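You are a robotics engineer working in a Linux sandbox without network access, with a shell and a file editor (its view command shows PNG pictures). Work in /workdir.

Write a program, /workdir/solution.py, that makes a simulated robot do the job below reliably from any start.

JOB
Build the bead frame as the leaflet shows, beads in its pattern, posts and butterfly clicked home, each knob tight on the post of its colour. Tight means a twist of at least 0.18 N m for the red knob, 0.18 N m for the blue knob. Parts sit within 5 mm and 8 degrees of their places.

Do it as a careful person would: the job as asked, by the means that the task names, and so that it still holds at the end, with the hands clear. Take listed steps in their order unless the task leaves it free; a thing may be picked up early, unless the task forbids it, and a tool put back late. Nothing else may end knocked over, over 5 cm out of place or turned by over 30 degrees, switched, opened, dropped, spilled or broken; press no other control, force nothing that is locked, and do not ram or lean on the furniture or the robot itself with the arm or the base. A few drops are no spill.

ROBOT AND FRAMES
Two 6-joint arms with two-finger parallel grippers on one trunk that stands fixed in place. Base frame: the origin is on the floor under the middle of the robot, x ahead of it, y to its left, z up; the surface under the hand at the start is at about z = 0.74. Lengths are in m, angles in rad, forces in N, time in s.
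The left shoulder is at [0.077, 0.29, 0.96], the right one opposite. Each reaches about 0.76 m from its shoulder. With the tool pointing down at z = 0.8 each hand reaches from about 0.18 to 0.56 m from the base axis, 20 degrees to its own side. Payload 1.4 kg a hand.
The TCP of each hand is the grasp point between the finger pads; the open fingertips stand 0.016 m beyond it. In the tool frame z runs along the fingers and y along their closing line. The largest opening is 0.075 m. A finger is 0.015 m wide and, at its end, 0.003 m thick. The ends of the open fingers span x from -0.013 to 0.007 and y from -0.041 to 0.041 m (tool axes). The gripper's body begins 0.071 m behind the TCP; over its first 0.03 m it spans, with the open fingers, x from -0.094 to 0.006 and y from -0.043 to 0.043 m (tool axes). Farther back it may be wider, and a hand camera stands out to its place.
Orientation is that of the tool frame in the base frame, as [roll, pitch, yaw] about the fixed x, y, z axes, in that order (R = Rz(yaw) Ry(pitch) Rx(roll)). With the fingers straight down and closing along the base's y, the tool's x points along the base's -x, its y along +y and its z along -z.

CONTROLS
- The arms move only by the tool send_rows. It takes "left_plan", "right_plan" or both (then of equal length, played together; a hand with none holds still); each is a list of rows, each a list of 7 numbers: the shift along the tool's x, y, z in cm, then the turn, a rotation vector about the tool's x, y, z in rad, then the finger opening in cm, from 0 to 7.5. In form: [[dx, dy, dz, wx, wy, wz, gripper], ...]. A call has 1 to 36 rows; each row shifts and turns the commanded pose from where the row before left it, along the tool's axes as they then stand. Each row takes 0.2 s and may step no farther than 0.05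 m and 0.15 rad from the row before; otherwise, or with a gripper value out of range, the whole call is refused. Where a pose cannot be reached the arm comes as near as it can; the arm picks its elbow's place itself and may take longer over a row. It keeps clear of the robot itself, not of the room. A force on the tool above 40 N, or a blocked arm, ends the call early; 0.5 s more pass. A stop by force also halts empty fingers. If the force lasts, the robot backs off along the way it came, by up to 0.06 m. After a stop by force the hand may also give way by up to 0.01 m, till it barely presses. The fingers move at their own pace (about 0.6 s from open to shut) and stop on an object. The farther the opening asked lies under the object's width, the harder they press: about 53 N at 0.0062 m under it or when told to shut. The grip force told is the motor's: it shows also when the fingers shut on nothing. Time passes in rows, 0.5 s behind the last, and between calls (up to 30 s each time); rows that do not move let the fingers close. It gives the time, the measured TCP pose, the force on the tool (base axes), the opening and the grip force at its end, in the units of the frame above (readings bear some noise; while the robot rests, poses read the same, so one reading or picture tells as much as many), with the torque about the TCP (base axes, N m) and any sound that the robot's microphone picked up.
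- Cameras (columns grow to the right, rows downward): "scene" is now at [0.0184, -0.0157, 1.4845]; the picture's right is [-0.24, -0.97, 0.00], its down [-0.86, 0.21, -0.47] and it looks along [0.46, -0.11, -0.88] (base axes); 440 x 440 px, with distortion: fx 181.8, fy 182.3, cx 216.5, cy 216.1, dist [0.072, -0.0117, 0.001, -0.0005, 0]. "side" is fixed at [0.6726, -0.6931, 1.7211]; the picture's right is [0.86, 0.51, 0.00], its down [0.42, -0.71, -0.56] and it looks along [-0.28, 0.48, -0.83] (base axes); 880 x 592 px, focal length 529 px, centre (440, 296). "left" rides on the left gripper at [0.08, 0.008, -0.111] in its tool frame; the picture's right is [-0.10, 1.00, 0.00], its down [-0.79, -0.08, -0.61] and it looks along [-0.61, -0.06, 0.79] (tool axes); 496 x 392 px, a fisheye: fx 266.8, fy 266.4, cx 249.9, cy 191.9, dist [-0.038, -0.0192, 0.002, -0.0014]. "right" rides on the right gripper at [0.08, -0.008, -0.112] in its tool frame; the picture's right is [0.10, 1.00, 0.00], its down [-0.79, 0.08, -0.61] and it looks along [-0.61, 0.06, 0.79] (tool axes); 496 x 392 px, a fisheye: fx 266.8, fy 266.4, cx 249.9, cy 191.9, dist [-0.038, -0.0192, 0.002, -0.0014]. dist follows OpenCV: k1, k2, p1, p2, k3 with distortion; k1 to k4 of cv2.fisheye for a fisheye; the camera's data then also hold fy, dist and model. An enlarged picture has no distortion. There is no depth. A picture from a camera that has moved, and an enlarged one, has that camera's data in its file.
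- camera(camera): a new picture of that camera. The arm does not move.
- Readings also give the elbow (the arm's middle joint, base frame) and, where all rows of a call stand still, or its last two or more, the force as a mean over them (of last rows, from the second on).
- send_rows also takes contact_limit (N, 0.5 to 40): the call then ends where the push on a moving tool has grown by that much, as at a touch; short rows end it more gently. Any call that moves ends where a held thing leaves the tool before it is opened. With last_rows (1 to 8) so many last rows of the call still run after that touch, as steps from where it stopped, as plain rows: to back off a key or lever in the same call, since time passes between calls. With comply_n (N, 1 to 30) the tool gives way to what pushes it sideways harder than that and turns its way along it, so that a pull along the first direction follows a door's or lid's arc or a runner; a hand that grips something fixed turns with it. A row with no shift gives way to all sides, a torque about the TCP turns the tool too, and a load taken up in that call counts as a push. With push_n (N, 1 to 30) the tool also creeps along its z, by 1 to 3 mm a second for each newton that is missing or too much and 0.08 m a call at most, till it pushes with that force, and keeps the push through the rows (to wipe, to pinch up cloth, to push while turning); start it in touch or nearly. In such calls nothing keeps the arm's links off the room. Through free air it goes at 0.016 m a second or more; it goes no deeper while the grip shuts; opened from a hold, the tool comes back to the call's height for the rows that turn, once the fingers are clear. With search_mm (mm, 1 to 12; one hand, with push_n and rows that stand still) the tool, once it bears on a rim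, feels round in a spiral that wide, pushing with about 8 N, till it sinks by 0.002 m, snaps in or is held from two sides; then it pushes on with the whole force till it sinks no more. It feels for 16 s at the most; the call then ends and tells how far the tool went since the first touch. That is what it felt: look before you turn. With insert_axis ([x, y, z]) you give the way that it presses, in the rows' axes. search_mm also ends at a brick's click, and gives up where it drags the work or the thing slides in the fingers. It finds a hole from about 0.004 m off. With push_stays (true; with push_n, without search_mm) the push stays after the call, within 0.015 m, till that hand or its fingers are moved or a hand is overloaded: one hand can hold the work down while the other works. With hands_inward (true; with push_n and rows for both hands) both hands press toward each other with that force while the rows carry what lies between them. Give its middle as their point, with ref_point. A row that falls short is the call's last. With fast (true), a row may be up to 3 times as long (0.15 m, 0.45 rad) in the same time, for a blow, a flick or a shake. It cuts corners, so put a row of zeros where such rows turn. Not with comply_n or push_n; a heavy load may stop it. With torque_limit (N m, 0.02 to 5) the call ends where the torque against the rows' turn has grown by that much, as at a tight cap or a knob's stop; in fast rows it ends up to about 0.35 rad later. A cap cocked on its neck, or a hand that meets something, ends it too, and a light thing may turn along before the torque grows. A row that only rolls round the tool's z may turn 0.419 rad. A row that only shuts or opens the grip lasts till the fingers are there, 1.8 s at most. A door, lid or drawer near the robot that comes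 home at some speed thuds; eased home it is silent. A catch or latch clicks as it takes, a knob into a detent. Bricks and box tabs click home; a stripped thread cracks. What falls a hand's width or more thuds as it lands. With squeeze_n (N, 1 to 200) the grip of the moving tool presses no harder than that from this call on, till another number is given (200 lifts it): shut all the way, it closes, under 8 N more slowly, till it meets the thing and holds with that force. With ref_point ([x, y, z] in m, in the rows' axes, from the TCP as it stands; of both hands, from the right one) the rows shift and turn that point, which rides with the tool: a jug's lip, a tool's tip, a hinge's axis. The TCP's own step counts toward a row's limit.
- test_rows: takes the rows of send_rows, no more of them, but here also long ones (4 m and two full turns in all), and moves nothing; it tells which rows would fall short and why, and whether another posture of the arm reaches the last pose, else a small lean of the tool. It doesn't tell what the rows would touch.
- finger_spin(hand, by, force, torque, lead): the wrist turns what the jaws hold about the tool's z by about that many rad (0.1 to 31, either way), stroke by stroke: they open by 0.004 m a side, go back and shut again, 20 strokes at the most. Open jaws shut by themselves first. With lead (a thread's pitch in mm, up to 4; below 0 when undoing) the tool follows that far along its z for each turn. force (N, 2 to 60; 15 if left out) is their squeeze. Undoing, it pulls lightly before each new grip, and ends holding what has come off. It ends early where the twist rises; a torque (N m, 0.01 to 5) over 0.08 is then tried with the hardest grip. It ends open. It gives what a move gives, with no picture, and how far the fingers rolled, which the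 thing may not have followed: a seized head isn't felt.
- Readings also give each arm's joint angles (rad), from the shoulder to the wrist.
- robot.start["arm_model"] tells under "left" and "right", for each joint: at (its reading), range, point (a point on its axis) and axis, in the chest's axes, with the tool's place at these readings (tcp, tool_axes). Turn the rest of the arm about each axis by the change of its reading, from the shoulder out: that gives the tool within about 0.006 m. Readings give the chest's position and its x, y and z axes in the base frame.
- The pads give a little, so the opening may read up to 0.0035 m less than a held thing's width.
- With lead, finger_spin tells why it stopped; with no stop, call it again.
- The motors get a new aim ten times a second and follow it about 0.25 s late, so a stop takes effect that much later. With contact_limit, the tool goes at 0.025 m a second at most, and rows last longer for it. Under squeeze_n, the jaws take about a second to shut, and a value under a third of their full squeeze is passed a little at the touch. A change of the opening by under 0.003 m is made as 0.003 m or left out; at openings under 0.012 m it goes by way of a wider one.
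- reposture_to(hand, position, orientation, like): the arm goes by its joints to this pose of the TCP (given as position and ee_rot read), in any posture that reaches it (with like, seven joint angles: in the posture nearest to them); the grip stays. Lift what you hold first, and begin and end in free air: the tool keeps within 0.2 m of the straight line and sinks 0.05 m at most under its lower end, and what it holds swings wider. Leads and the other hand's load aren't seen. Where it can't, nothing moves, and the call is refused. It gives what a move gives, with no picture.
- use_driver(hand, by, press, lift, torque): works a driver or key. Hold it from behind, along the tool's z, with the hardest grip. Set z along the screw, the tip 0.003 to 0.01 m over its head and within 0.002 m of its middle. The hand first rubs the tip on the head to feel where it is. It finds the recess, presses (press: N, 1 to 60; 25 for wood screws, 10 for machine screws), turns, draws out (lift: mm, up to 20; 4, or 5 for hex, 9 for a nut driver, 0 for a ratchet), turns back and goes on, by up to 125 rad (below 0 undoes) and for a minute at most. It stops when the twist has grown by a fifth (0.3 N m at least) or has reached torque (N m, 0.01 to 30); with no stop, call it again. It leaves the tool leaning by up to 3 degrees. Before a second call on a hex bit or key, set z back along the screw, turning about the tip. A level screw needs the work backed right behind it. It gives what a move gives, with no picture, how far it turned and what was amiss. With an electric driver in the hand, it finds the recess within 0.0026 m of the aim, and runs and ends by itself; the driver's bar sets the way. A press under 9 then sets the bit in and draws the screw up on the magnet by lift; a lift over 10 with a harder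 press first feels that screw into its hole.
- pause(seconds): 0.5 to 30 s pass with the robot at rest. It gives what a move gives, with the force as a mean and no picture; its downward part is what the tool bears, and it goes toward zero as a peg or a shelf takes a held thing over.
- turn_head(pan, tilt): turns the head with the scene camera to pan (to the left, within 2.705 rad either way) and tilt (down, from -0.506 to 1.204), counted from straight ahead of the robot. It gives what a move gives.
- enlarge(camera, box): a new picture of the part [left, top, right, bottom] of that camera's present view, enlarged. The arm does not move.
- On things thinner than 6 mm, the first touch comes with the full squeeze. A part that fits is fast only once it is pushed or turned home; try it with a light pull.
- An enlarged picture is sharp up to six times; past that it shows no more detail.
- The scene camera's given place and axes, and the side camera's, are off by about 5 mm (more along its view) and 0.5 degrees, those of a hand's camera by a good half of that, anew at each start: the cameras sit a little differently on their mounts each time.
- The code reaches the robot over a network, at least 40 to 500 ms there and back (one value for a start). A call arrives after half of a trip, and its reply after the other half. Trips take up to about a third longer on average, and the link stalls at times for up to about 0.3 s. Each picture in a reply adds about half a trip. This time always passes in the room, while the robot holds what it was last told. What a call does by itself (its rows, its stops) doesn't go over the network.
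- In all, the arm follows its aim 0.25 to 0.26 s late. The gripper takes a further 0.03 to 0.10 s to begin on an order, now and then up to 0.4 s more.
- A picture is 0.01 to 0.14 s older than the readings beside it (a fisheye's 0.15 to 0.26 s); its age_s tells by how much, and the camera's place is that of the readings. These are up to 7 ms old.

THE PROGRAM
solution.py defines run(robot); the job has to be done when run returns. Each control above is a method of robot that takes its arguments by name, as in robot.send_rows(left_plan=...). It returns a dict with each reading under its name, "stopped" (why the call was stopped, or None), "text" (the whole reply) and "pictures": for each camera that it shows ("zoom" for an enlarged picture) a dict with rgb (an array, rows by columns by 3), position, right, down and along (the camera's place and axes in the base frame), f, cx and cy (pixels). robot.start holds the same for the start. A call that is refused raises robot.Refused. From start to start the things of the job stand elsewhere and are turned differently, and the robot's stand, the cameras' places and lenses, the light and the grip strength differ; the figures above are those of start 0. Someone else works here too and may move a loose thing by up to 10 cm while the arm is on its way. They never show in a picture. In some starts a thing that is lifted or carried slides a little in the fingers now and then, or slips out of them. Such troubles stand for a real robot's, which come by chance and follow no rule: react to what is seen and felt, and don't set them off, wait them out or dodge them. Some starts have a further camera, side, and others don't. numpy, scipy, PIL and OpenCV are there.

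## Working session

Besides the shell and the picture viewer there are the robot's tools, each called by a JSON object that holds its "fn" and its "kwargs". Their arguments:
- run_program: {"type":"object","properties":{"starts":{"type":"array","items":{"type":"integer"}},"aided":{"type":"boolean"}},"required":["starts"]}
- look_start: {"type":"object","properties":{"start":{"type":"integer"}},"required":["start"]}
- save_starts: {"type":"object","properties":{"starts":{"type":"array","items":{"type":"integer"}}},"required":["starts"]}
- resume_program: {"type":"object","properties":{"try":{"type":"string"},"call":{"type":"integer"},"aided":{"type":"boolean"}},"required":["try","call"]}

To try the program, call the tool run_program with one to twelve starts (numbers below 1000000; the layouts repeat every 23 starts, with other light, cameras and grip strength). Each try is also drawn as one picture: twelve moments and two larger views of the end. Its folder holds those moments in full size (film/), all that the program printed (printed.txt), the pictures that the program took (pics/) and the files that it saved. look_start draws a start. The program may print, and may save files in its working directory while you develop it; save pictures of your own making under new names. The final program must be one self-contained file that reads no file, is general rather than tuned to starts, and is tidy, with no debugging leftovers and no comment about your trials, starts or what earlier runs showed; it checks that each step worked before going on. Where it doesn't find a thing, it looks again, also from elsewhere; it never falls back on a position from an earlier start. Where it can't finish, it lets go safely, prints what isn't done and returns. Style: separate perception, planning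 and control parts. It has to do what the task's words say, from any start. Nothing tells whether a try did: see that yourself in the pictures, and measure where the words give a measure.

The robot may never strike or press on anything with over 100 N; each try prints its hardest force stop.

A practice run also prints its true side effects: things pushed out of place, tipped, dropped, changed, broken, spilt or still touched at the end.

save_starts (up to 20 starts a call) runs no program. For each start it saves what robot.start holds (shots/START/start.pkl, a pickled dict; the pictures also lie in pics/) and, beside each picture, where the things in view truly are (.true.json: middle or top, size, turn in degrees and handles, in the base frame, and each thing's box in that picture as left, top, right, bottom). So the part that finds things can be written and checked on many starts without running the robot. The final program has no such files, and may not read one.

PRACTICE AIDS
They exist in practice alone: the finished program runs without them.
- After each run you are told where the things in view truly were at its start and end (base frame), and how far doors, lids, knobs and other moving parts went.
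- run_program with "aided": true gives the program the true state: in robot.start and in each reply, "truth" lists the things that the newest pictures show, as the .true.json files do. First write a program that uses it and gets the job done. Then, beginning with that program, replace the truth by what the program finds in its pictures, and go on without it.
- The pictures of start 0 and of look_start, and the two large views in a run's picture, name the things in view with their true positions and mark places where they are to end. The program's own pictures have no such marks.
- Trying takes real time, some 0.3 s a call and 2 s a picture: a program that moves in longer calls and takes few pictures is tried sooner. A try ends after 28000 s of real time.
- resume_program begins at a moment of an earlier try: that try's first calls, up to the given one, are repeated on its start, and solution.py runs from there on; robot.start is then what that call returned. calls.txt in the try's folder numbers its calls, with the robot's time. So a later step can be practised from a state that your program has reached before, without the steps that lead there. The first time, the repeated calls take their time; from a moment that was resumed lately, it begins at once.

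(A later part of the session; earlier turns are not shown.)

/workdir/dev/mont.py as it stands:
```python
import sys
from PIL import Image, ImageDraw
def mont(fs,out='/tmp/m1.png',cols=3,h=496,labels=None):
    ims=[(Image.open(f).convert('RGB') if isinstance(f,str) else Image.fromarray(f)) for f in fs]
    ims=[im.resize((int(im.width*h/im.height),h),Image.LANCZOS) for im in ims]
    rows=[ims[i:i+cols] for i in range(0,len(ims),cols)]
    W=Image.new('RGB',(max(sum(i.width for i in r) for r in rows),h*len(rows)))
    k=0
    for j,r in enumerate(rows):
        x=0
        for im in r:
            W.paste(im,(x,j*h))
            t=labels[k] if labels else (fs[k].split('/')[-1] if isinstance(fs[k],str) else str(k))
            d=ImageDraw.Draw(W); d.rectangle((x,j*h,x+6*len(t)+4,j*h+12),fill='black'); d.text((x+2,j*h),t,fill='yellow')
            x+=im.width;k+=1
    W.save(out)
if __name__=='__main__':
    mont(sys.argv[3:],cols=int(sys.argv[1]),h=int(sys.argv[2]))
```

```bash
cd /workdir/dev; PYTHONPATH=.:$PYTHONPATH python mont.py 2 420 ../runs/047_start158/f0832_rail.jpg ../runs/047_start158/f0837_rail.jpg ../runs/047_start158/r0835_rail.jpg; grep -n "^\[8[5-9][0-9]\]" ../runs/047_start158/trace.txt | cut -c1-190 | sed -n 1,24p; for r in ../runs/04[0137]_*; do echo -n "$(basename $r) "; awk '/hover .* rail/{f=1;next} f&&/refine rail/{print last, "//", $6,$7,$8,$9,$10,$11,$12,$13,$14; g=1; f=0} f&&/fit rail/{last=$6" "$7" "$8" "$9" "$10" "$11" "$12" "$16} g&&/fit rail/{print "      scene", $6,$7,$8,$12; g=0;h=1} h&&/bear/{print "   bear", $4,$5,$6; exit}' $r/log.txt | tr '\n' ' '; echo; done
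```

```text
400:[851] right at [0.3322 0.0067 0.9826] read-cmd (0.8 0.6 0.2 | 0.2 -0.4 0.1) trim (0.1 0.7 0.3 | 0.3 -0.0 -0.2) F [4.2, 4.4, 1.1] M [0.19, 0.01, -0.06] w 0.0398  
401:[852] right at [0.3322 0.0066 0.9807] read-cmd (0.8 0.5 -1.7 | 0.5 -0.4 0.1) trim (-0.4 -0.1 0.1 | -0.2 0.2 -0.2) F [-5.1, -4.9, 1.7] M [0.23, -0.02, 0.03] w 0.0398 PUSH 
402:[853] right at [0.3319 0.0068 0.9806] read-cmd (0.4 0.7 -0.1 | 0.5 -0.4 0.1) trim (-0.4 -0.1 0.0 | -0.2 0.2 -0.2) F [-2.8, -3.5, 4.9] M [-0.14, 0.06, 0.03] w 0.0398 PUSH 
403:[854] right at [0.3334 0.0063 0.9791] read-cmd (1.9 0.2 -1.5 | 0.8 0.4 0.1) trim (-0.4 -0.1 0.0 | -0.2 0.2 -0.2) F [-5.0, -3.7, 3.2] M [0.2, 0.01, -0.14] w 0.0398 PUSH 
404:[855] right at [0.3332 0.0064 0.9789] read-cmd (-0.2 0.1 -0.2 | -0.1 -0.1 -0.0) trim (0.0 0.0 0.0 | 0.0 0.0 0.0) F [3.2, 1.8, 12.5] M [-0.3, 0.18, 0.02] w 0.0398 PUSH 
405:[856] right at [0.3331 0.0065 0.9789] read-cmd (-0.1 0.1 0.0 | 0.1 -0.1 0.0) trim (0.0 0.0 0.0 | 0.0 0.0 0.0) F [3.1, 2.9, 11.7] M [-0.35, 0.18, 0.02] w 0.0398  
406:[857] right at [0.3328 0.0039 0.9904] read-cmd (-0.2 -2.4 -6.6 | -1.1 0.1 -0.1) trim (0.0 0.0 0.0 | 0.0 0.0 0.0) F [-5.2, -5.0, -5.5] M [0.11, -0.01, -0.05] w 0.0398  
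407:[858] right at [ 0.3313 -0.0013  0.9971] read-cmd (-0.5 -2.4 -7.8 | -1.1 -0.2 -0.2) trim (0.0 0.0 0.0 | 0.0 0.0 0.0) F [-4.0, -4.0, -6.1] M [0.08, 0.03, -0.03] w 0.0398  
408:[866] right at [ 0.3303 -0.0019  0.9909] read-cmd (-0.7 -3.6 -7.7 | -1.1 0.1 -0.2) trim (0.0 0.0 0.0 | 0.0 0.0 0.0) F [5.2, 4.7, 0.6] M [-0.01, 0.08, 0.01] w 0.0398  
409:[867] right at [0.3317 0.0006 0.9936] read-cmd (0.2 -4.5 -7.8 | -1.4 -0.0 -0.2) trim (0.4 3.3 6.8 | 1.0 -0.1 0.1) F [3.1, 2.7, -0.3] M [-0.03, 0.03, -0.03] w 0.0398  
410:[870] right at [0.3319 0.0015 0.9916] read-cmd (0.2 -4.3 -6.4 | -1.6 -0.2 0.1) trim (0.0 4.1 7.4 | 1.3 -0.0 0.2) F [2.8, 1.4, -0.4] M [-0.05, 0.05, -0.05] w 0.0398  
411:[873] right at [0.3327 0.0018 0.9894] read-cmd (-0.4 -5.6 -6.1 | -1.5 -0.3 0.0) trim (-0.1 4.2 6.8 | 1.5 0.1 -0.0) F [-4.0, -2.6, -3.7] M [-0.05, 0.02, -0.01] w 0.0398  
412:[876] right at [0.3325 0.0018 0.9871] read-cmd (0.3 -4.3 -7.0 | -1.5 -0.5 0.2) trim (0.2 5.0 6.4 | 1.5 0.2 -0.0) F [5.4, 4.9, 0.9] M [-0.1, 0.05, 0.02] w 0.0398  
413:[879] right at [0.3327 0.0018 0.9858] read-cmd (0.5 -4.2 -7.6 | -1.6 -0.5 0.0) trim (-0.1 4.6 6.7 | 1.5 0.4 -0.2) F [5.2, 5.1, 0.3] M [-0.05, 0.06, 0.05] w 0.0398  
414:[880] right at [0.3326 0.004  0.9785] read-cmd (0.4 -2.0 -14.9 | -0.6 -0.3 -0.1) trim (-0.3 4.3 7.3 | 1.5 0.4 -0.1) F [-2.4, -1.0, 4.0] M [0.08, 0.04, -0.07] w 0.0398 PUSH 
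415:[881] right at [0.3318 0.004  0.9734] read-cmd (-0.4 -2.1 -5.1 | -0.6 -0.1 -0.1) trim (-0.3 4.3 0.0 | 1.5 0.4 -0.1) F [0.8, -0.3, 4.9] M [0.27, 0.07, -0.04] w 0.0398 PUSH 
416:[882] right at [0.3316 0.0038 0.9716] read-cmd (-0.7 -2.4 -1.8 | -0.7 0.0 -0.1) trim (-0.3 4.3 0.0 | 1.5 0.4 -0.1) F [0.2, -1.4, 4.9] M [0.29, 0.09, -0.04] w 0.0398 PUSH 
417:[883] right at [0.3314 0.0033 0.9687] read-cmd (-0.9 -2.9 -2.9 | -0.7 0.0 -0.1) trim (-0.3 4.3 0.0 | 1.5 0.4 -0.1) F [-1.8, -4.1, 2.3] M [0.34, 0.0, 0.0] w 0.0398 PUSH 
418:[884] right at [0.3315 0.0033 0.9684] read-cmd (-0.8 -2.9 -0.3 | -0.7 -0.1 0.0) trim (-0.3 4.3 0.0 | 1.5 0.4 -0.1) F [-5.2, -5.7, 0.7] M [0.36, -0.01, -0.05] w 0.0398 PUSH 
419:[885] right at [0.3312 0.0033 0.9673] read-cmd (-1.1 -2.9 -1.1 | -0.4 -0.2 -0.1) trim (-0.3 4.3 0.0 | 1.5 0.4 -0.1) F [-2.7, -4.7, 7.3] M [0.36, -0.02, -0.02] w 0.0398 PUSH 
420:[886] right at [0.3314 0.0033 0.9673] read-cmd (-0.9 -2.9 -0.0 | -0.6 -0.2 -0.2) trim (-0.3 4.3 0.0 | 1.5 0.4 -0.1) F [-0.2, -1.7, 6.4] M [0.3, 0.04, 0.01] w 0.0398 PUSH 
421:[887] right at [0.3317 0.0029 0.9673] read-cmd (0.3 -0.4 0.0 | 0.1 -0.2 -0.1) trim (0.0 0.0 0.0 | 0.0 0.0 0.0) F [-2.5, -1.9, 3.9] M [0.14, 0.11, 0.04] w 0.0398  
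422:[888] right at [0.3311 0.0007 0.975 ] read-cmd (-0.5 -2.0 -9.9 | -1.1 0.4 0.1) trim (0.0 0.0 0.0 | 0.0 0.0 0.0) F [-5.7, -5.3, -13.2] M [0.37, -0.04, 0.01] w 0.0398  
423:[889] right at [0.3295 0.0071 0.9822] read-cmd (-1.7 -5.1 -10.6 | -1.7 0.2 0.1) trim (0.0 0.0 0.0 | 0.0 0.0 0.0) F [-7.3, -7.3, -15.5] M [0.22, -0.02, 0.01] w 0.0398  
040_start116 
040_start119 (0.8 0.7 -0.7 | -0.3 0.1 0.1) 0.89 // (0.1 -0.7 0.1 | 0.0 0.0 -0.0) sup 0.99       scene (-0.6 2.1 0.1 0.1)    bear (-0.4 0.0 8.0 
040_start120 (-1.0 1.1 0.0 | -0.1 0.0 0.2) 0.91 // (0.1 -0.7 0.0 | -0.0 0.0 -0.0) sup 0.95       scene (-1.9 0.8 0.0 0.0)    bear (-0.1 -0.1 16.2 
040_start124 
040_start126 (0.3 0.4 0.6 | -0.2 0.0 0.1) 0.93 // (0.1 -0.8 0.0 | -0.0 0.0 -0.0) sup 0.99       scene (-1.2 1.8 0.1 0.2)    bear (-0.1 -0.3 13.3 
040_start127 (-0.1 0.8 0.0 | -0.0 0.1 -0.1) 0.92 // (0.1 -0.8 0.0 | -0.0 -0.0 -0.0) sup 0.98       scene (-0.0 1.9 0.1 0.1)    bear (0.5 -1.1 13.5 
040_start130 (1.0 -4.4 3.1 | 1.2 0.1 -0.3) 0.87 // (0.0 0.0 -0.6 | -0.2 0.0 -0.0) sup 0.94       scene (-1.5 1.4 0.3 0.2)    bear (-0.7 0.2 11.8 
040_start132 (-0.6 1.5 -3.0 | 0.1 -0.0 0.0) 0.89 // (0.1 -0.9 0.1 | -0.0 -0.0 0.0) sup 0.96       scene (-0.6 1.6 -0.3 0.2)    bear (-0.8 0.4 15.9 
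041_start139 (-0.5 -0.1 0.0 | -0.2 0.1 0.1) 0.96 // (0.0 -0.5 0.0 | 0.0 0.0 -0.0) sup 0.99       scene (0.1 2.7 0.2 0.1)    bear (0.5 -0.0 13.8 
041_start147 (0.4 1.1 -0.2 | -0.3 -0.0 -0.1) 0.91 // (0.1 -0.6 -0.1 | -0.0 0.0 -0.0) sup 0.92       scene (-0.8 0.4 0.0 0.1)    bear (-1.2 0.4 9.3 
041_start150 (-0.1 0.9 1.3 | -0.0 0.0 -0.1) 0.92 // (0.2 -0.9 0.1 | 0.0 0.1 -0.0) sup 0.96       scene (-0.4 -0.3 0.1 -0.1)    bear (0.2 -0.8 11.9 
041_start153 
043_start138 (-0.9 2.2 1.6 | 0.1 0.1 0.0) 0.97 // (0.1 0.1 -0.1 | -0.1 -0.2 -0.0) sup 0.96       scene (0.5 1.7 0.0 -0.0)    bear (-0.6 0.0 13.4 
043_start140 (-0.3 0.3 -0.7 | -0.0 0.0 -0.0) 0.97 // (-0.2 1.1 0.3 | -0.1 -0.1 -0.1) sup 0.97       scene (-0.7 -1.8 -0.0 -0.1)    bear (0.6 0.1 15.6 
043_start141 (-0.3 0.6 0.5 | 0.3 0.1 -0.0) 0.98 // (-0.2 0.4 0.1 | -0.1 0.2 -0.1) sup 0.98       scene (-0.8 -0.9 0.1 -0.2)    bear (0.1 -1.2 24.9 
043_start144 
043_start145 (1.3 2.6 -0.2 | 0.5 -0.1 -0.1) 1.00 // (-0.4 -1.4 0.4 | 0.1 0.1 -0.0) sup 0.97       scene (-0.5 -0.4 0.1 -0.1)    bear (-0.0 0.2 18.0 
043_start146 
043_start148 (-0.5 1.3 0.0 | -0.2 0.1 0.1) 0.82 // (-1.1 0.2 -1.3 | 0.0 -0.1 -0.1) sup 0.90       scene (-1.1 -3.1 0.1 -0.6)    bear (-0.8 -0.8 23.0 
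043_start151 (0.2 1.1 -0.2 | -0.2 -0.0 0.2) 0.85 // (0.1 -0.6 0.0 | -0.0 -0.0 -0.0) sup 0.91       scene (-1.0 0.4 0.1 0.1)    bear (-0.7 -0.7 6.7 
047_start152 (-0.2 0.4 0.0 | -0.2 -0.0 0.1) 0.86 // (0.1 -0.8 0.1 | 0.0 0.0 0.0) sup 0.96       scene (-0.4 1.3 0.1 -0.0)    bear (0.0 0.0 14.7 
047_start154 (0.8 0.5 0.1 | -0.3 -0.0 0.2) 0.91 // (-0.1 -0.9 0.2 | 0.0 0.0 0.0) sup 0.97       scene (-0.6 0.1 0.1 -0.0)    bear (-0.3 -0.5 7.4 
047_start156 (1.3 -0.4 0.5 | -0.1 0.1 -0.0) 0.97 // (0.2 -1.6 0.8 | 0.2 0.1 -0.1) sup 0.99       scene (-2.1 2.1 0.0 0.3)    bear (-0.8 -0.5 29.4 
047_start157 (-0.5 1.4 0.3 | 0.2 0.0 0.0) 0.99 // (-0.0 -1.6 0.3 | 0.1 0.0 0.0) sup 0.97       scene (-0.5 3.7 0.1 0.6)    bear (-0.2 -0.2 11.1 
047_start158 (0.9 -2.4 4.4 | 1.6 0.0 -0.2) 0.90 // (0.1 1.6 -0.8 | -0.1 -0.1 -0.0) sup 0.51       scene (-5.0 3.0 -0.1 1.1)    bear (0.9 1.5 44.4 
047_start159 (1.2 -4.7 3.4 | 1.3 0.0 -0.4) 0.83 // (-0.0 0.5 -0.8 | -0.3 -0.0 0.1) sup 0.98       scene (-0.5 3.0 0.1 -0.1)    bear (0.5 -0.7 11.3 
047_start160 (0.2 0.7 -5.8 | -0.2 0.0 0.1) 0.93 // (0.0 -0.5 0.1 | -0.0 0.0 -0.0) sup 0.99       scene (0.2 0.7 0.1 -0.2)    bear (-0.5 -0.4 10.8 
047_start161 (0.5 1.0 0.2 | 0.2 0.1 0.0) 0.99 // (0.0 -1.1 0.2 | 0.0 0.3 -0.0) sup 0.98       scene (-1.3 1.6 0.0 0.2)    bear (-0.3 0.8 16.3 
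047_start167 (0.0 -0.1 -0.2 | -0.2 -0.0 -0.0) 0.91 // (0.1 -1.0 0.1 | -0.0 0.1 -0.0) sup 0.97       scene (-0.7 1.0 0.1 0.1)    bear (-0.8 -0.2 9.6 
047_start168 (0.1 -0.1 1.2 | 0.1 0.0 -0.1) 0.97 // (-0.2 -0.1 -0.3 | -0.1 -0.0 -0.1) sup 0.93       scene (-0.8 -0.5 -0.3 0.0)    bear (-0.4 0.5 14.3 
047_start169 
047_start171 
```

View /tmp/m1.png

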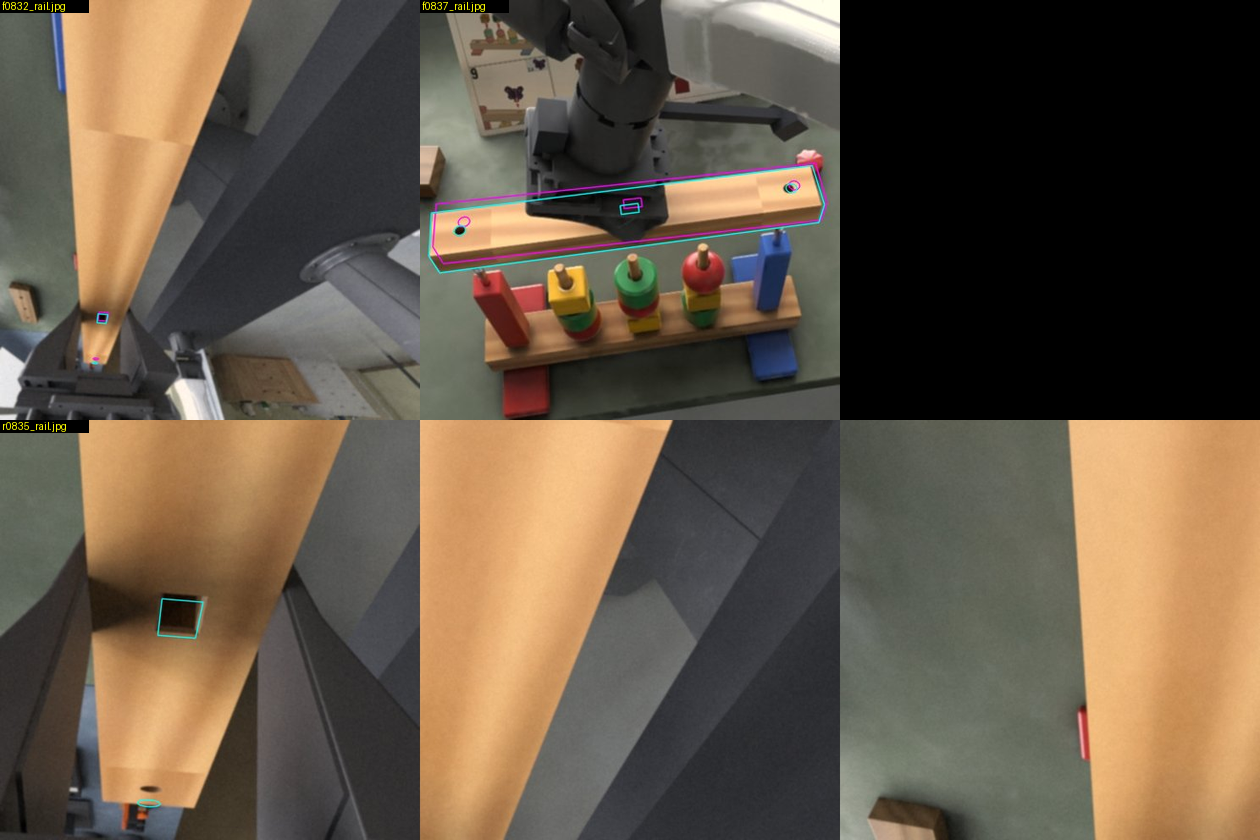

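```bash
cd /workdir && wc -l src/*.py && cat build.sh
```

```text
   144 src/a_geometry.py
   152 src/b_parts.py
   195 src/c_robot.py
   428 src/d_vision.py
   285 src/e_survey.py
   622 src/f_planning.py
   204 src/g_control.py
   445 src/h_workshop.py
   460 src/i_job.py
  2935 total
#!/bin/bash
# ./build.sh [dev files] [runs/X/ckNNNN.pkl]: joins src/*.py into solution.py (and dev/sol.py for offline tests)
cd /workdir
python3 - "$@" <<'PY'
import sys,glob,base64,zlib
s='\n\n'.join(open(f).read().rstrip('\n')+'\n' for f in sorted(glob.glob('src/*.py')))
open('dev/sol.py','w').write(s)
if not sys.argv[1:]: s=''.join(l for l in s.splitlines(True) if not l.lstrip().startswith('log('))
if sys.argv[1:]!=['-n']:
    for f in sys.argv[1:]:
        if f.endswith('.pkl'): s+=f"\nRESUME=({base64.b64encode(zlib.compress(open(f,'rb').read()))!r},{int(f[-8:-4])})\n"
        else: s+='\n\n'+open(f).read()
    open('solution.py','w').write(s)
    compile(s,'solution.py','exec')
PY
```

```bash
cd /workdir && cat src/i_job.py
```

```text
# ======================================================================================
# The job.
# ======================================================================================

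TWIST = 0.36                             # what a knob is tightened to: twice the twist asked for, as its reading is rough
BESIDE = 0.012                           # a part that has strayed so far on its way down has missed its place


class Aim:
    """A held part on its way down to its seat. The offset is what touches have taught."""

    def __init__(self, arm, base, step, seat):
        self.arm, self.base, self.step, self.seat, self.offset = arm, base, step, seat, np.zeros(3)

    def tool(self, height):
        """The tool's pose that holds the part so far above its seat."""
        return frame(self.offset + Z * height) @ self.base.pose @ self.seat @ inverse(self.arm.load.pose)

    @property
    def miss(self):
        """From the seat to the part, at the end that goes in."""
        thing = self.arm.load.thing
        foot = thing.shape.centre * (1 - np.sign(self.seat[2, 2]))
        return apply(thing.pose, foot) - apply(self.base.pose @ self.seat, foot) - self.offset

    @property
    def wide(self):
        """The level miss, at the worse end of a long part."""
        turn_miss = difference(self.arm.pose, self.tool(0))[5]
        return np.linalg.norm(self.miss[:2]) + abs(turn_miss) * self.arm.load.thing.shape.corners[:, 0].max()

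    @property
    def height(self):
        return self.miss[2]

    def learn(self, excess):
        """The part has touched while it seemed so much too high. Pictures leave most doubt along the line of sight."""
        sight = unit((self.arm.pose @ self.arm.model.mount)[:3, 3] - apply(self.base.pose @ self.seat, Z * 0))
        self.offset = np.clip(self.offset + sight * excess / max(sight[2], 0.4), -0.008, 0.008)


class Job(Workshop):
    def __init__(self, robot):
        super().__init__(robot)
        self.steps, self.done, self.site, self.errands = [], 0, None, 3

    @property
    def mishaps(self):
        """Besides troubles and refusals: what a calculation raises when a picture gives it nothing to work on."""
        return Trouble, self.robot.Refused, ValueError, IndexError, np.linalg.LinAlgError, cv2.error

    def persist(self, action, *arguments, tries=6):
        """Does the action, recovering and beginning it again when it runs into trouble."""
        for attempt in range(tries):
            try:
                if attempt and self.base:
                    self.recover()
                return action(*arguments)
            except self.mishaps as trouble:
                log(traceback.format_exc() * (not isinstance(trouble, Trouble)))
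                print(f"Trouble: {trouble}.")
        raise Trouble("the same step has failed again and again")

    def do(self):
        self.persist(self.survey, tries=3)
        self.steps = building_steps(self.pattern)
        self.persist(self.calibrate, 6)
        self.margin = 0.02
        self.persist(self.look_again)
        self.persist(self.set_up_base)
        self.persist(self.calibrate, 3)
        for step in self.steps:
            self.persist(self.build, step)
            self.done += 1

    # ---- getting things ready ----

    def holder(self):
        return next((arm for arm in self.arms.values() if arm.load), None)

    def shift_thing(self, plan):
        if plan is None:
            raise Trouble("a thing that has to be moved is out of reach")
        self.put_down(self.take(plan), plan.end)

    def bring_nearer(self, loose, goal):
        """Moves one of the loose things to a place from which it is easier to bring to the goal."""
        for thing in loose:
            if plan := stopover(self.models, thing, self.others(thing), self.table, goal):
                return self.shift_thing(plan)
        if not any(self.draw_nearer(thing) for thing in loose if not in_stand(thing)):
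            raise Trouble(f"no {loose[0].kind} is within reach")

    def far_things(self):
        """The parts that only a rod or a post in the hand can rake nearer."""
        return [thing for thing in self.things if thing.seat is None and not in_stand(thing) and self.errands
                and beyond_fingers(self.nearest_arm(thing.centre).model, thing, self.others(thing))]

    def run_errands(self, arm):
        """Rakes such parts nearer while the hand has a tall part for it; only so many errands may go wrong."""
        for _ in range(3):
            far = [thing for thing in self.far_things() if self.nearest_arm(thing.centre) is arm]
            if not far:
                return
            self.errands -= 1
            self.check_load(arm)
            drawn = self.draw_nearer(far[0])
            self.errands += 1
            if not drawn:
                return

    def empty_hand(self):
        """Puts what is held on a free place of the table."""
        arm = self.holder()
        if arm:
            load = arm.load
            self.check_load(arm)
            pose = resting_place(self.models, arm.hand, load, self.others(load.thing), self.table)
            if pose is None:
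                raise Trouble(f"there is no place to put the {load.thing.kind}")
            self.put_down(arm, pose)

    def clear_up_doubts(self):
        """From afar a fallen part looks much the same on any side, so a hand's camera has the last word."""
        for thing in [thing for thing in self.things if not thing.sure and thing.seat is None]:
            if thing.shape.radius < 0.05 and not self.make_sure(thing):
                self.things.remove(thing)
            elif "post" in thing.kind and not in_stand(thing):
                self.make_sure(thing)

    def set_up_base(self):
        """Clears a place where both hands can work from above, and puts the base there."""
        self.empty_hand()
        for _ in range(4):
            self.clear_up_doubts()
            sites = building_sites(self.models, self.base, self.things, self.table)
            if not sites:
                break
            (self.site, in_way), moved = sites[0], False
            for thing in self.others(self.base):
                step = next((step for step in self.steps[::-1] if step.kind == thing.kind), None)
                if step and not in_stand(thing):
                    built = frame_before(step, self.steps, self.site)
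                    if thing in in_way or hemmed_in(self.models, thing, self.others(thing, self.base), built):
                        self.shift_thing(stopover(self.models, thing, self.others(thing), self.table, step.goal(self.site), built))
                        moved = True
            if not moved:
                return self.shift_thing(Planner(self.models, self.base, self.others(self.base)).transfer(Goal([self.site], 0.02)))
            self.look_again()
        raise Trouble("there is no room to build in")

    def fetch(self, step):
        """Gets a part for the step into a hand that can build it in."""
        goal, arm = step.goal(self.base.pose), self.holder()
        if arm and arm.load.thing.kind == step.kind and arm.load.failures < 3 and self.check_load(arm):
            if self.end_for(arm, goal) is not None:
                return arm
        self.empty_hand()
        self.clear_up_doubts()
        if not self.loose(step.kind):
            self.look_again()
            self.clear_up_doubts()
        if not self.loose(step.kind):
            if not (found := self.search(step.kind)):
                raise Trouble(f"no {step.kind} is to be found")
            self.things.append(found)
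        for _ in range(4):
            loose = sorted(self.loose(step.kind), key=lambda thing: reaches(self.models, thing.centre).min())
            plans = [plan for stick in loose if stick.shape.tall for thing in self.far_things() if (plan := errand(
                self.models, self.nearest_arm(thing.centre).hand, stick, thing, self.others(stick, thing), goal))]
            plans = plans or [plan for thing in loose if (plan := Planner(self.models, thing, self.others(thing)).transfer(goal))]
            if plans:
                return self.take(min(plans, key=lambda plan: plan.cost))
            self.bring_nearer(loose, goal)
        raise Trouble(f"no {step.kind} can be brought to its place")

    # ---- aiming ----

    def end_for(self, arm, goal):
        load = arm.load
        return Planner(self.models, load.thing, self.others(load.thing)).best_end(arm.hand, inverse(load.pose), load.width, goal)

    def hover(self, arm, step):
        """Brings the load to above its place, and measures it and the frame."""
        for _ in range(2):
            end = self.end_for(arm, step.goal(self.base.pose))
            if end is None:
                raise Trouble(f"the {step.kind} sits too far askew in the hand")
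            aim = Aim(arm, self.base, step, inverse(self.base.pose) @ end)
            self.travel(arm, arm.model.solve(self.showing(aim)))
            if self.size_up(aim) < 0.012:
                break
        return aim

    def showing(self, aim):
        arm, tool = aim.arm, aim.tool(aim.step.depth + HOVER + 0.016)
        if aim.step.kind == "rail":
            return tool
        return showing_pose(self.room(arm), tool, arm.load, self.others(arm.load.thing), self.base.pose, self.cameras.pose("scene"))

    def size_up(self, aim):
        """Measures the load and the frame, and tells how far the load has moved in the fingers."""
        load, before = aim.arm.load, aim.arm.load.pose
        self.check_load(aim.arm)
        sighted = self.sight(aim)
        if (load.thing.kind in STAND_DEPTH or not sighted) and (also := self.head_views(load.thing)):
            self.check_load(aim.arm, also=also)
        elif not sighted:
            raise Trouble("the frame is not where it was seen")
        return stray(load.thing.shape, load.pose, before)

    def sight(self, aim, just_seen=False):
        """Measures the frame under the load. The rail hides it from the hand's camera, so the head's looks at both."""
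        if aim.step.kind == "rail":
            return self.check_frame("scene", just_seen) and self.watch_load(aim.arm)
        return self.check_frame(aim.arm.hand, just_seen)

    def align(self, aim):
        """Sinks to just above the first touch, looking and correcting on the way."""
        arm, rise = aim.arm, aim.step.depth + HOVER
        arm.creep(aim.tool(rise + 0.010), aim.tool(rise + 0.006))
        for extra in (0.002, 0.0, -0.001, -0.002):
            self.sight(aim, True)
            log('  miss', mm(np.r_[aim.miss, difference(arm.pose, aim.tool(0))[3:]]))
            if extra <= 0 and aim.wide < (0.0015 if aim.step.slide else 0.0008):
                break
            arm.creep(aim.tool(rise + extra))

    def aim_at_rod(self, aim):
        """A rod leans a little in its hole; this aims a bead at its top."""
        rod = min((thing for thing in self.things if thing.kind == "rod"),
                  key=lambda thing: np.linalg.norm(thing.centre - (self.base.pose @ aim.seat)[:3, 3]))
        foot, top = sorted(apply(rod.pose, np.outer((0, ROD_LENGTH), Z)), key=lambda point: point[2])
        pose = self.examine(aim.arm.hand, rod, spread(rod.pose, [0.0003] * 3, (0.015, 0.015, 0.001), pivot=foot + Z * ROD_DEPTH / 2))
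        if pose is not None:
            aim.offset = np.clip(apply(pose @ inverse(rod.pose), top) - top, -0.004, 0.004) * (1, 1, 0)

    # ---- building in ----

    def bear_down(self, aim, height, force=5):
        """Sinks with a light push till the part goes no farther or is at this height."""
        for _ in range(5):
            before = aim.height
            aim.arm.press(force, rows=int(np.clip((before - height) / 0.002, 4, 16)))
            log('  bear', mm(np.r_[aim.miss, 0, 0, 0]))
            if before - aim.height < 0.001 or aim.wide > BESIDE or aim.height < height + 0.002 and aim.step.slide:
                break

    def draw_out(self, aim):
        aim.arm.relax()
        aim.arm.glide(raised(aim.arm.pose, max(0.004, aim.step.depth + HOVER + 0.008 - aim.height)), step=0.008)

    def try_again(self, aim):
        """Lifts the load off and measures it anew; what touches have taught holds only if it has not slid."""
        self.draw_out(aim)
        aim.arm.glide(self.showing(aim))
        grasp = inverse(aim.arm.load.pose)
        self.size_up(aim)
        if gap(grasp, inverse(aim.arm.load.pose))[0] > 0.003:
            aim.offset = np.zeros(3)

    def plug_in(self, aim):
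        """Sets a part into its hole, or over its stud, as far as a light push takes it."""
        arm, step = aim.arm, aim.step
        inside = step.short + min(0.005, (step.depth - step.short) / 2)
        for attempt in range(4):
            self.align(aim)
            self.bear_down(aim, step.short - 0.002)
            touch = aim.height
            if touch > max(step.depth - 0.006, inside - 0.0008) and (attempt > 1 or not arm.load.thing.shape.tall):
                arm.press(8, 4)
                self.bear_down(aim, step.short - 0.002)
            if step.short + 0.003 < aim.height < step.depth - 0.006 and aim.wide < 0.005:
                self.bear_down(aim, step.short, 9)
            if aim.height < (step.depth - 0.009 if "post" in step.kind else inside) and aim.wide < BESIDE:
                return
            aim.learn(touch - step.depth + (0.002 if arm.load.thing.shape.tall else 0.0005))
            log('LEARNED', aim.offset * 1000)
            self.try_again(aim)
        raise Trouble(f"the {step.kind} does not go in")

    def thread_on(self, aim):
        """Puts a bead over its rod, and takes it down as far as the hand has room."""
        arm, step, load = aim.arm, aim.step, aim.arm.load
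        for _ in range(4):
            self.aim_at_rod(aim)
            self.align(aim)
            self.bear_down(aim, step.depth - 0.016)
            if aim.height > step.depth - 0.010:
                arm.press(6, 6)
                self.bear_down(aim, step.depth - 0.016)
            if aim.height < step.depth - 0.010 and aim.wide < BESIDE:
                break
            self.try_again(aim)
        else:
            raise Trouble(f"the {step.kind} does not go over the rod")
        planner = Planner(self.models, load.thing, self.others(load.thing))
        height = planner.descent(arm.hand, inverse(load.pose), load.width, self.base.pose @ aim.seat, step.goal(self.base.pose))[1]
        aim.offset = np.zeros(3)
        arm.glide(aim.tool(min(height, step.depth - 0.02) + 0.002), step=0.005, contact_limit=14)
        log('  release', mm(np.r_[aim.miss, 0, 0, 0]), height)

    def click_home(self, arm):
        """Pushes harder and harder till the part is heard to snap in; false if it is not, or if it gives way sideways."""
        start, snaps = arm.pose, arm.snaps
        for force in (9, 13, 17, 21, 25, 30):
            if arm.snaps > snaps or np.linalg.norm(difference(arm.pose, start)[:2]) > 0.008:
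                break
            arm.brace(force - 3)
            arm.press(force)
            log('  click', force, mm(difference(arm.pose, start)))
        arm.brace(0)
        arm.press(1)
        return arm.snaps > snaps

    def set_in(self, step):
        """Fetches a part and puts it in its place; a knob is left on the start of its thread, still in the fingers."""
        arm = self.fetch(step)
        if arm.load.thing.shape.tall:
            self.run_errands(arm)
        aim, snaps = self.hover(arm, step), arm.snaps
        try:
            (self.thread_on if step.slide else self.plug_in)(aim)
        except Trouble:
            arm.load.failures += 1
            if arm.width > arm.load.width - 0.008:
                self.draw_out(aim)
            raise
        down, step.part, arm.load = aim.height < 0.006, arm.load.thing, None
        step.part.seat = raised(aim.seat, step.short * step.kind.endswith("knob"))
        self.set_base(self.base.pose)
        if step.clicks:
            step.clicked = arm.snaps > snaps or down and self.click_home(arm)
            if not step.clicked:
                arm.relax()
        if not step.kind.endswith("knob"):
            self.let_go(arm)
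        return arm

    def press_home(self, step):
        """Takes hold afresh of a part that stands in its hole, and pushes it in."""
        part = step.part
        plan = Planner(self.models, part, self.others(part)).transfer(Goal([part.pose], 0.0, slant=step.slant))
        if plan is None:
            raise Trouble(f"there is no way to get hold of the {part.kind}")
        arm = self.grip(plan)
        step.clicked = self.click_home(arm)
        self.let_go(arm)
        if not step.clicked:
            part.failed_grasps.append(plan.grasp)
            raise Trouble(f"the {part.kind} has not clicked home")
        return arm

    def grip_knob(self, arm, knob):
        """Shuts the fingers on a knob on its stud, with the wrist wound back for a stroke."""
        arm.fingers(0.050)
        if not arm.at(knob):
            tools = about_knob(knob, np.arange(0, 360, 10) * DEG)
            tool = tools[np.argmax(arm.model.slack(arm.model.solve(tools)))]
            self.travel(arm, arm.model.solve(raised(tool, 0.03)))
            self.follow_knob(arm, knob)
            arm.creep(*between(arm.pose, stroke(arm.model, knob, arm.pose, 1)[0], 3))
        arm.glide(*stroke(arm.model, knob, arm.pose, 1)[::2], swing=0.14)
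        self.follow_knob(arm, knob)
        arm.creep(stroke(arm.model, knob, arm.pose, 1)[0])
        arm.fingers(0)

    def follow_knob(self, arm, knob):
        """Measures how far down the knob has come, and where it has taken the frame."""
        pose = self.examine(arm.hand, knob, spread(knob.pose, [0.003] * 3, (0.006, 0.006, 0.3), pivot=knob.centre))
        if pose is None:
            raise Trouble(f"the {knob.kind} is not to be seen on its stud")
        knob.seat = flat(*knob.seat[:2, 3], heading(inverse(self.base.pose) @ pose), pose[2, 3] - self.base.pose[2, 3])
        self.set_base(shift(*(pose - knob.pose)[:2, 3]) @ self.base.pose)

    def tighten(self, arm, tools, drag):
        """Turns through a stroke in small steps; true as soon as the twist has got high enough."""
        twists = [0.0]
        for tool in tools[1:]:
            twists.append(arm.glide(tool, swing=0.14)[arm.hand + "_moment"][2] - drag)
            if np.mean(twists[-2:]) > TWIST:
                break
        log('  twists', np.round(twists, 2))
        return np.mean(twists[-2:]) > TWIST

    def screw_tight(self, arm, step):
        """Turns the knob down in long strokes, and from near its seat on in small steps till it is tight."""
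        knob, drags, resists = step.part, [0.08], False
        for number in range(24):
            if number or not arm.at(knob):
                self.grip_knob(arm, knob)
            height, tools = knob.seat[2, 3] - step.seat[2, 3], stroke(arm.model, knob, arm.pose, -1)[::2]
            log('  stroke', round(height * 1000, 2), resists, drags[-1])
            if height > 0.0035 and not resists:
                push = {"push_n": 3} if height > step.short - 0.002 else {}
                reply = arm.glide(*tools, swing=0.14, torque_limit=0.4, **push)
                drags.append(reply[arm.hand + "_moment"][2])
                resists = bool(reply["stopped"]) or drags[-1] > 0.28
            elif self.tighten(arm, tools, np.clip(np.median(drags), 0.04, 0.15)):
                arm.fingers(0.050)
                self.back_away(arm, 0.03)
                knob.seat = frame(step.seat[:3, 3], knob.seat[:3, :3])
                return
            else:
                resists = False
        raise Trouble(f"the {knob.kind} does not get tight")

    def reclaim(self, step):
        """After a mishap with a part that was let go in its place: it counts as loose again if it turns up elsewhere."""
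        step.setbacks += 1
        strays = find_kind(self.view_from_above(), step.kind, 1, self.things, self.table, fallen=True)
        found = next((thing for thing in strays if self.make_sure(thing)), None) or step.setbacks == 2 and self.search(step.kind)
        if found:
            self.things = self.others(step.part) + [found]
            step.part, step.clicked, step.setbacks = None, False, 0

    def build(self, step):
        """Does one step of the leaflet, or what is left of it after a mishap."""
        if step.part:
            self.reclaim(step)
        elif step is self.steps[0] and stray(self.base.shape, self.base.pose, self.site) > 0.03:
            self.set_up_base()
        arm = self.nearest_arm(step.part.centre) if step.part else self.set_in(step)
        if step.kind.endswith("knob"):
            self.screw_tight(arm, step)
        if step.clicks and not step.clicked:
            arm = self.press_home(step)
        self.inspect(arm, step)

    def inspect(self, arm, step):
        """Looks whether the part, now let go, sits in its place."""
        part = step.part
        for _ in self.viewpoints(arm, part, 3):
            if self.check_frame(arm.hand) and self.find_again(arm, part):
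                off = part.centre - apply(self.base.pose @ step.seat, part.shape.centre)
                log('RESULT', part.kind, mm(np.r_[off, 0, 0, 0]))
                self.set_base(self.base.pose)
                sight = unit(part.centre - self.cameras.pose(arm.hand)[:3, 3])
                if np.linalg.norm(off - 0.5 * sight * (off @ sight)) < 0.005:
                    return
        raise Trouble(f"the {part.kind} is not in its place")

    def wind_up(self):
        """Leaves the hands empty and clear, and says what is left to do."""
        for action in [self.empty_hand] + [functools.partial(self.park, arm) for arm in self.arms.values()]:
            try:
                action()
            except self.mishaps as trouble:
                print(f"Trouble: {trouble}.")
        left = [step.kind for step in self.steps[self.done:]] if self.steps else ["everything"]
        print("Not built in: " + ", ".join(left) + "." if left else "The bead frame is built.")


def run(robot):
    job = Job(robot)
    try:
        job.do()
    except Trouble as trouble:
        print(f"Giving up: {trouble}.")
    job.wind_up()
```

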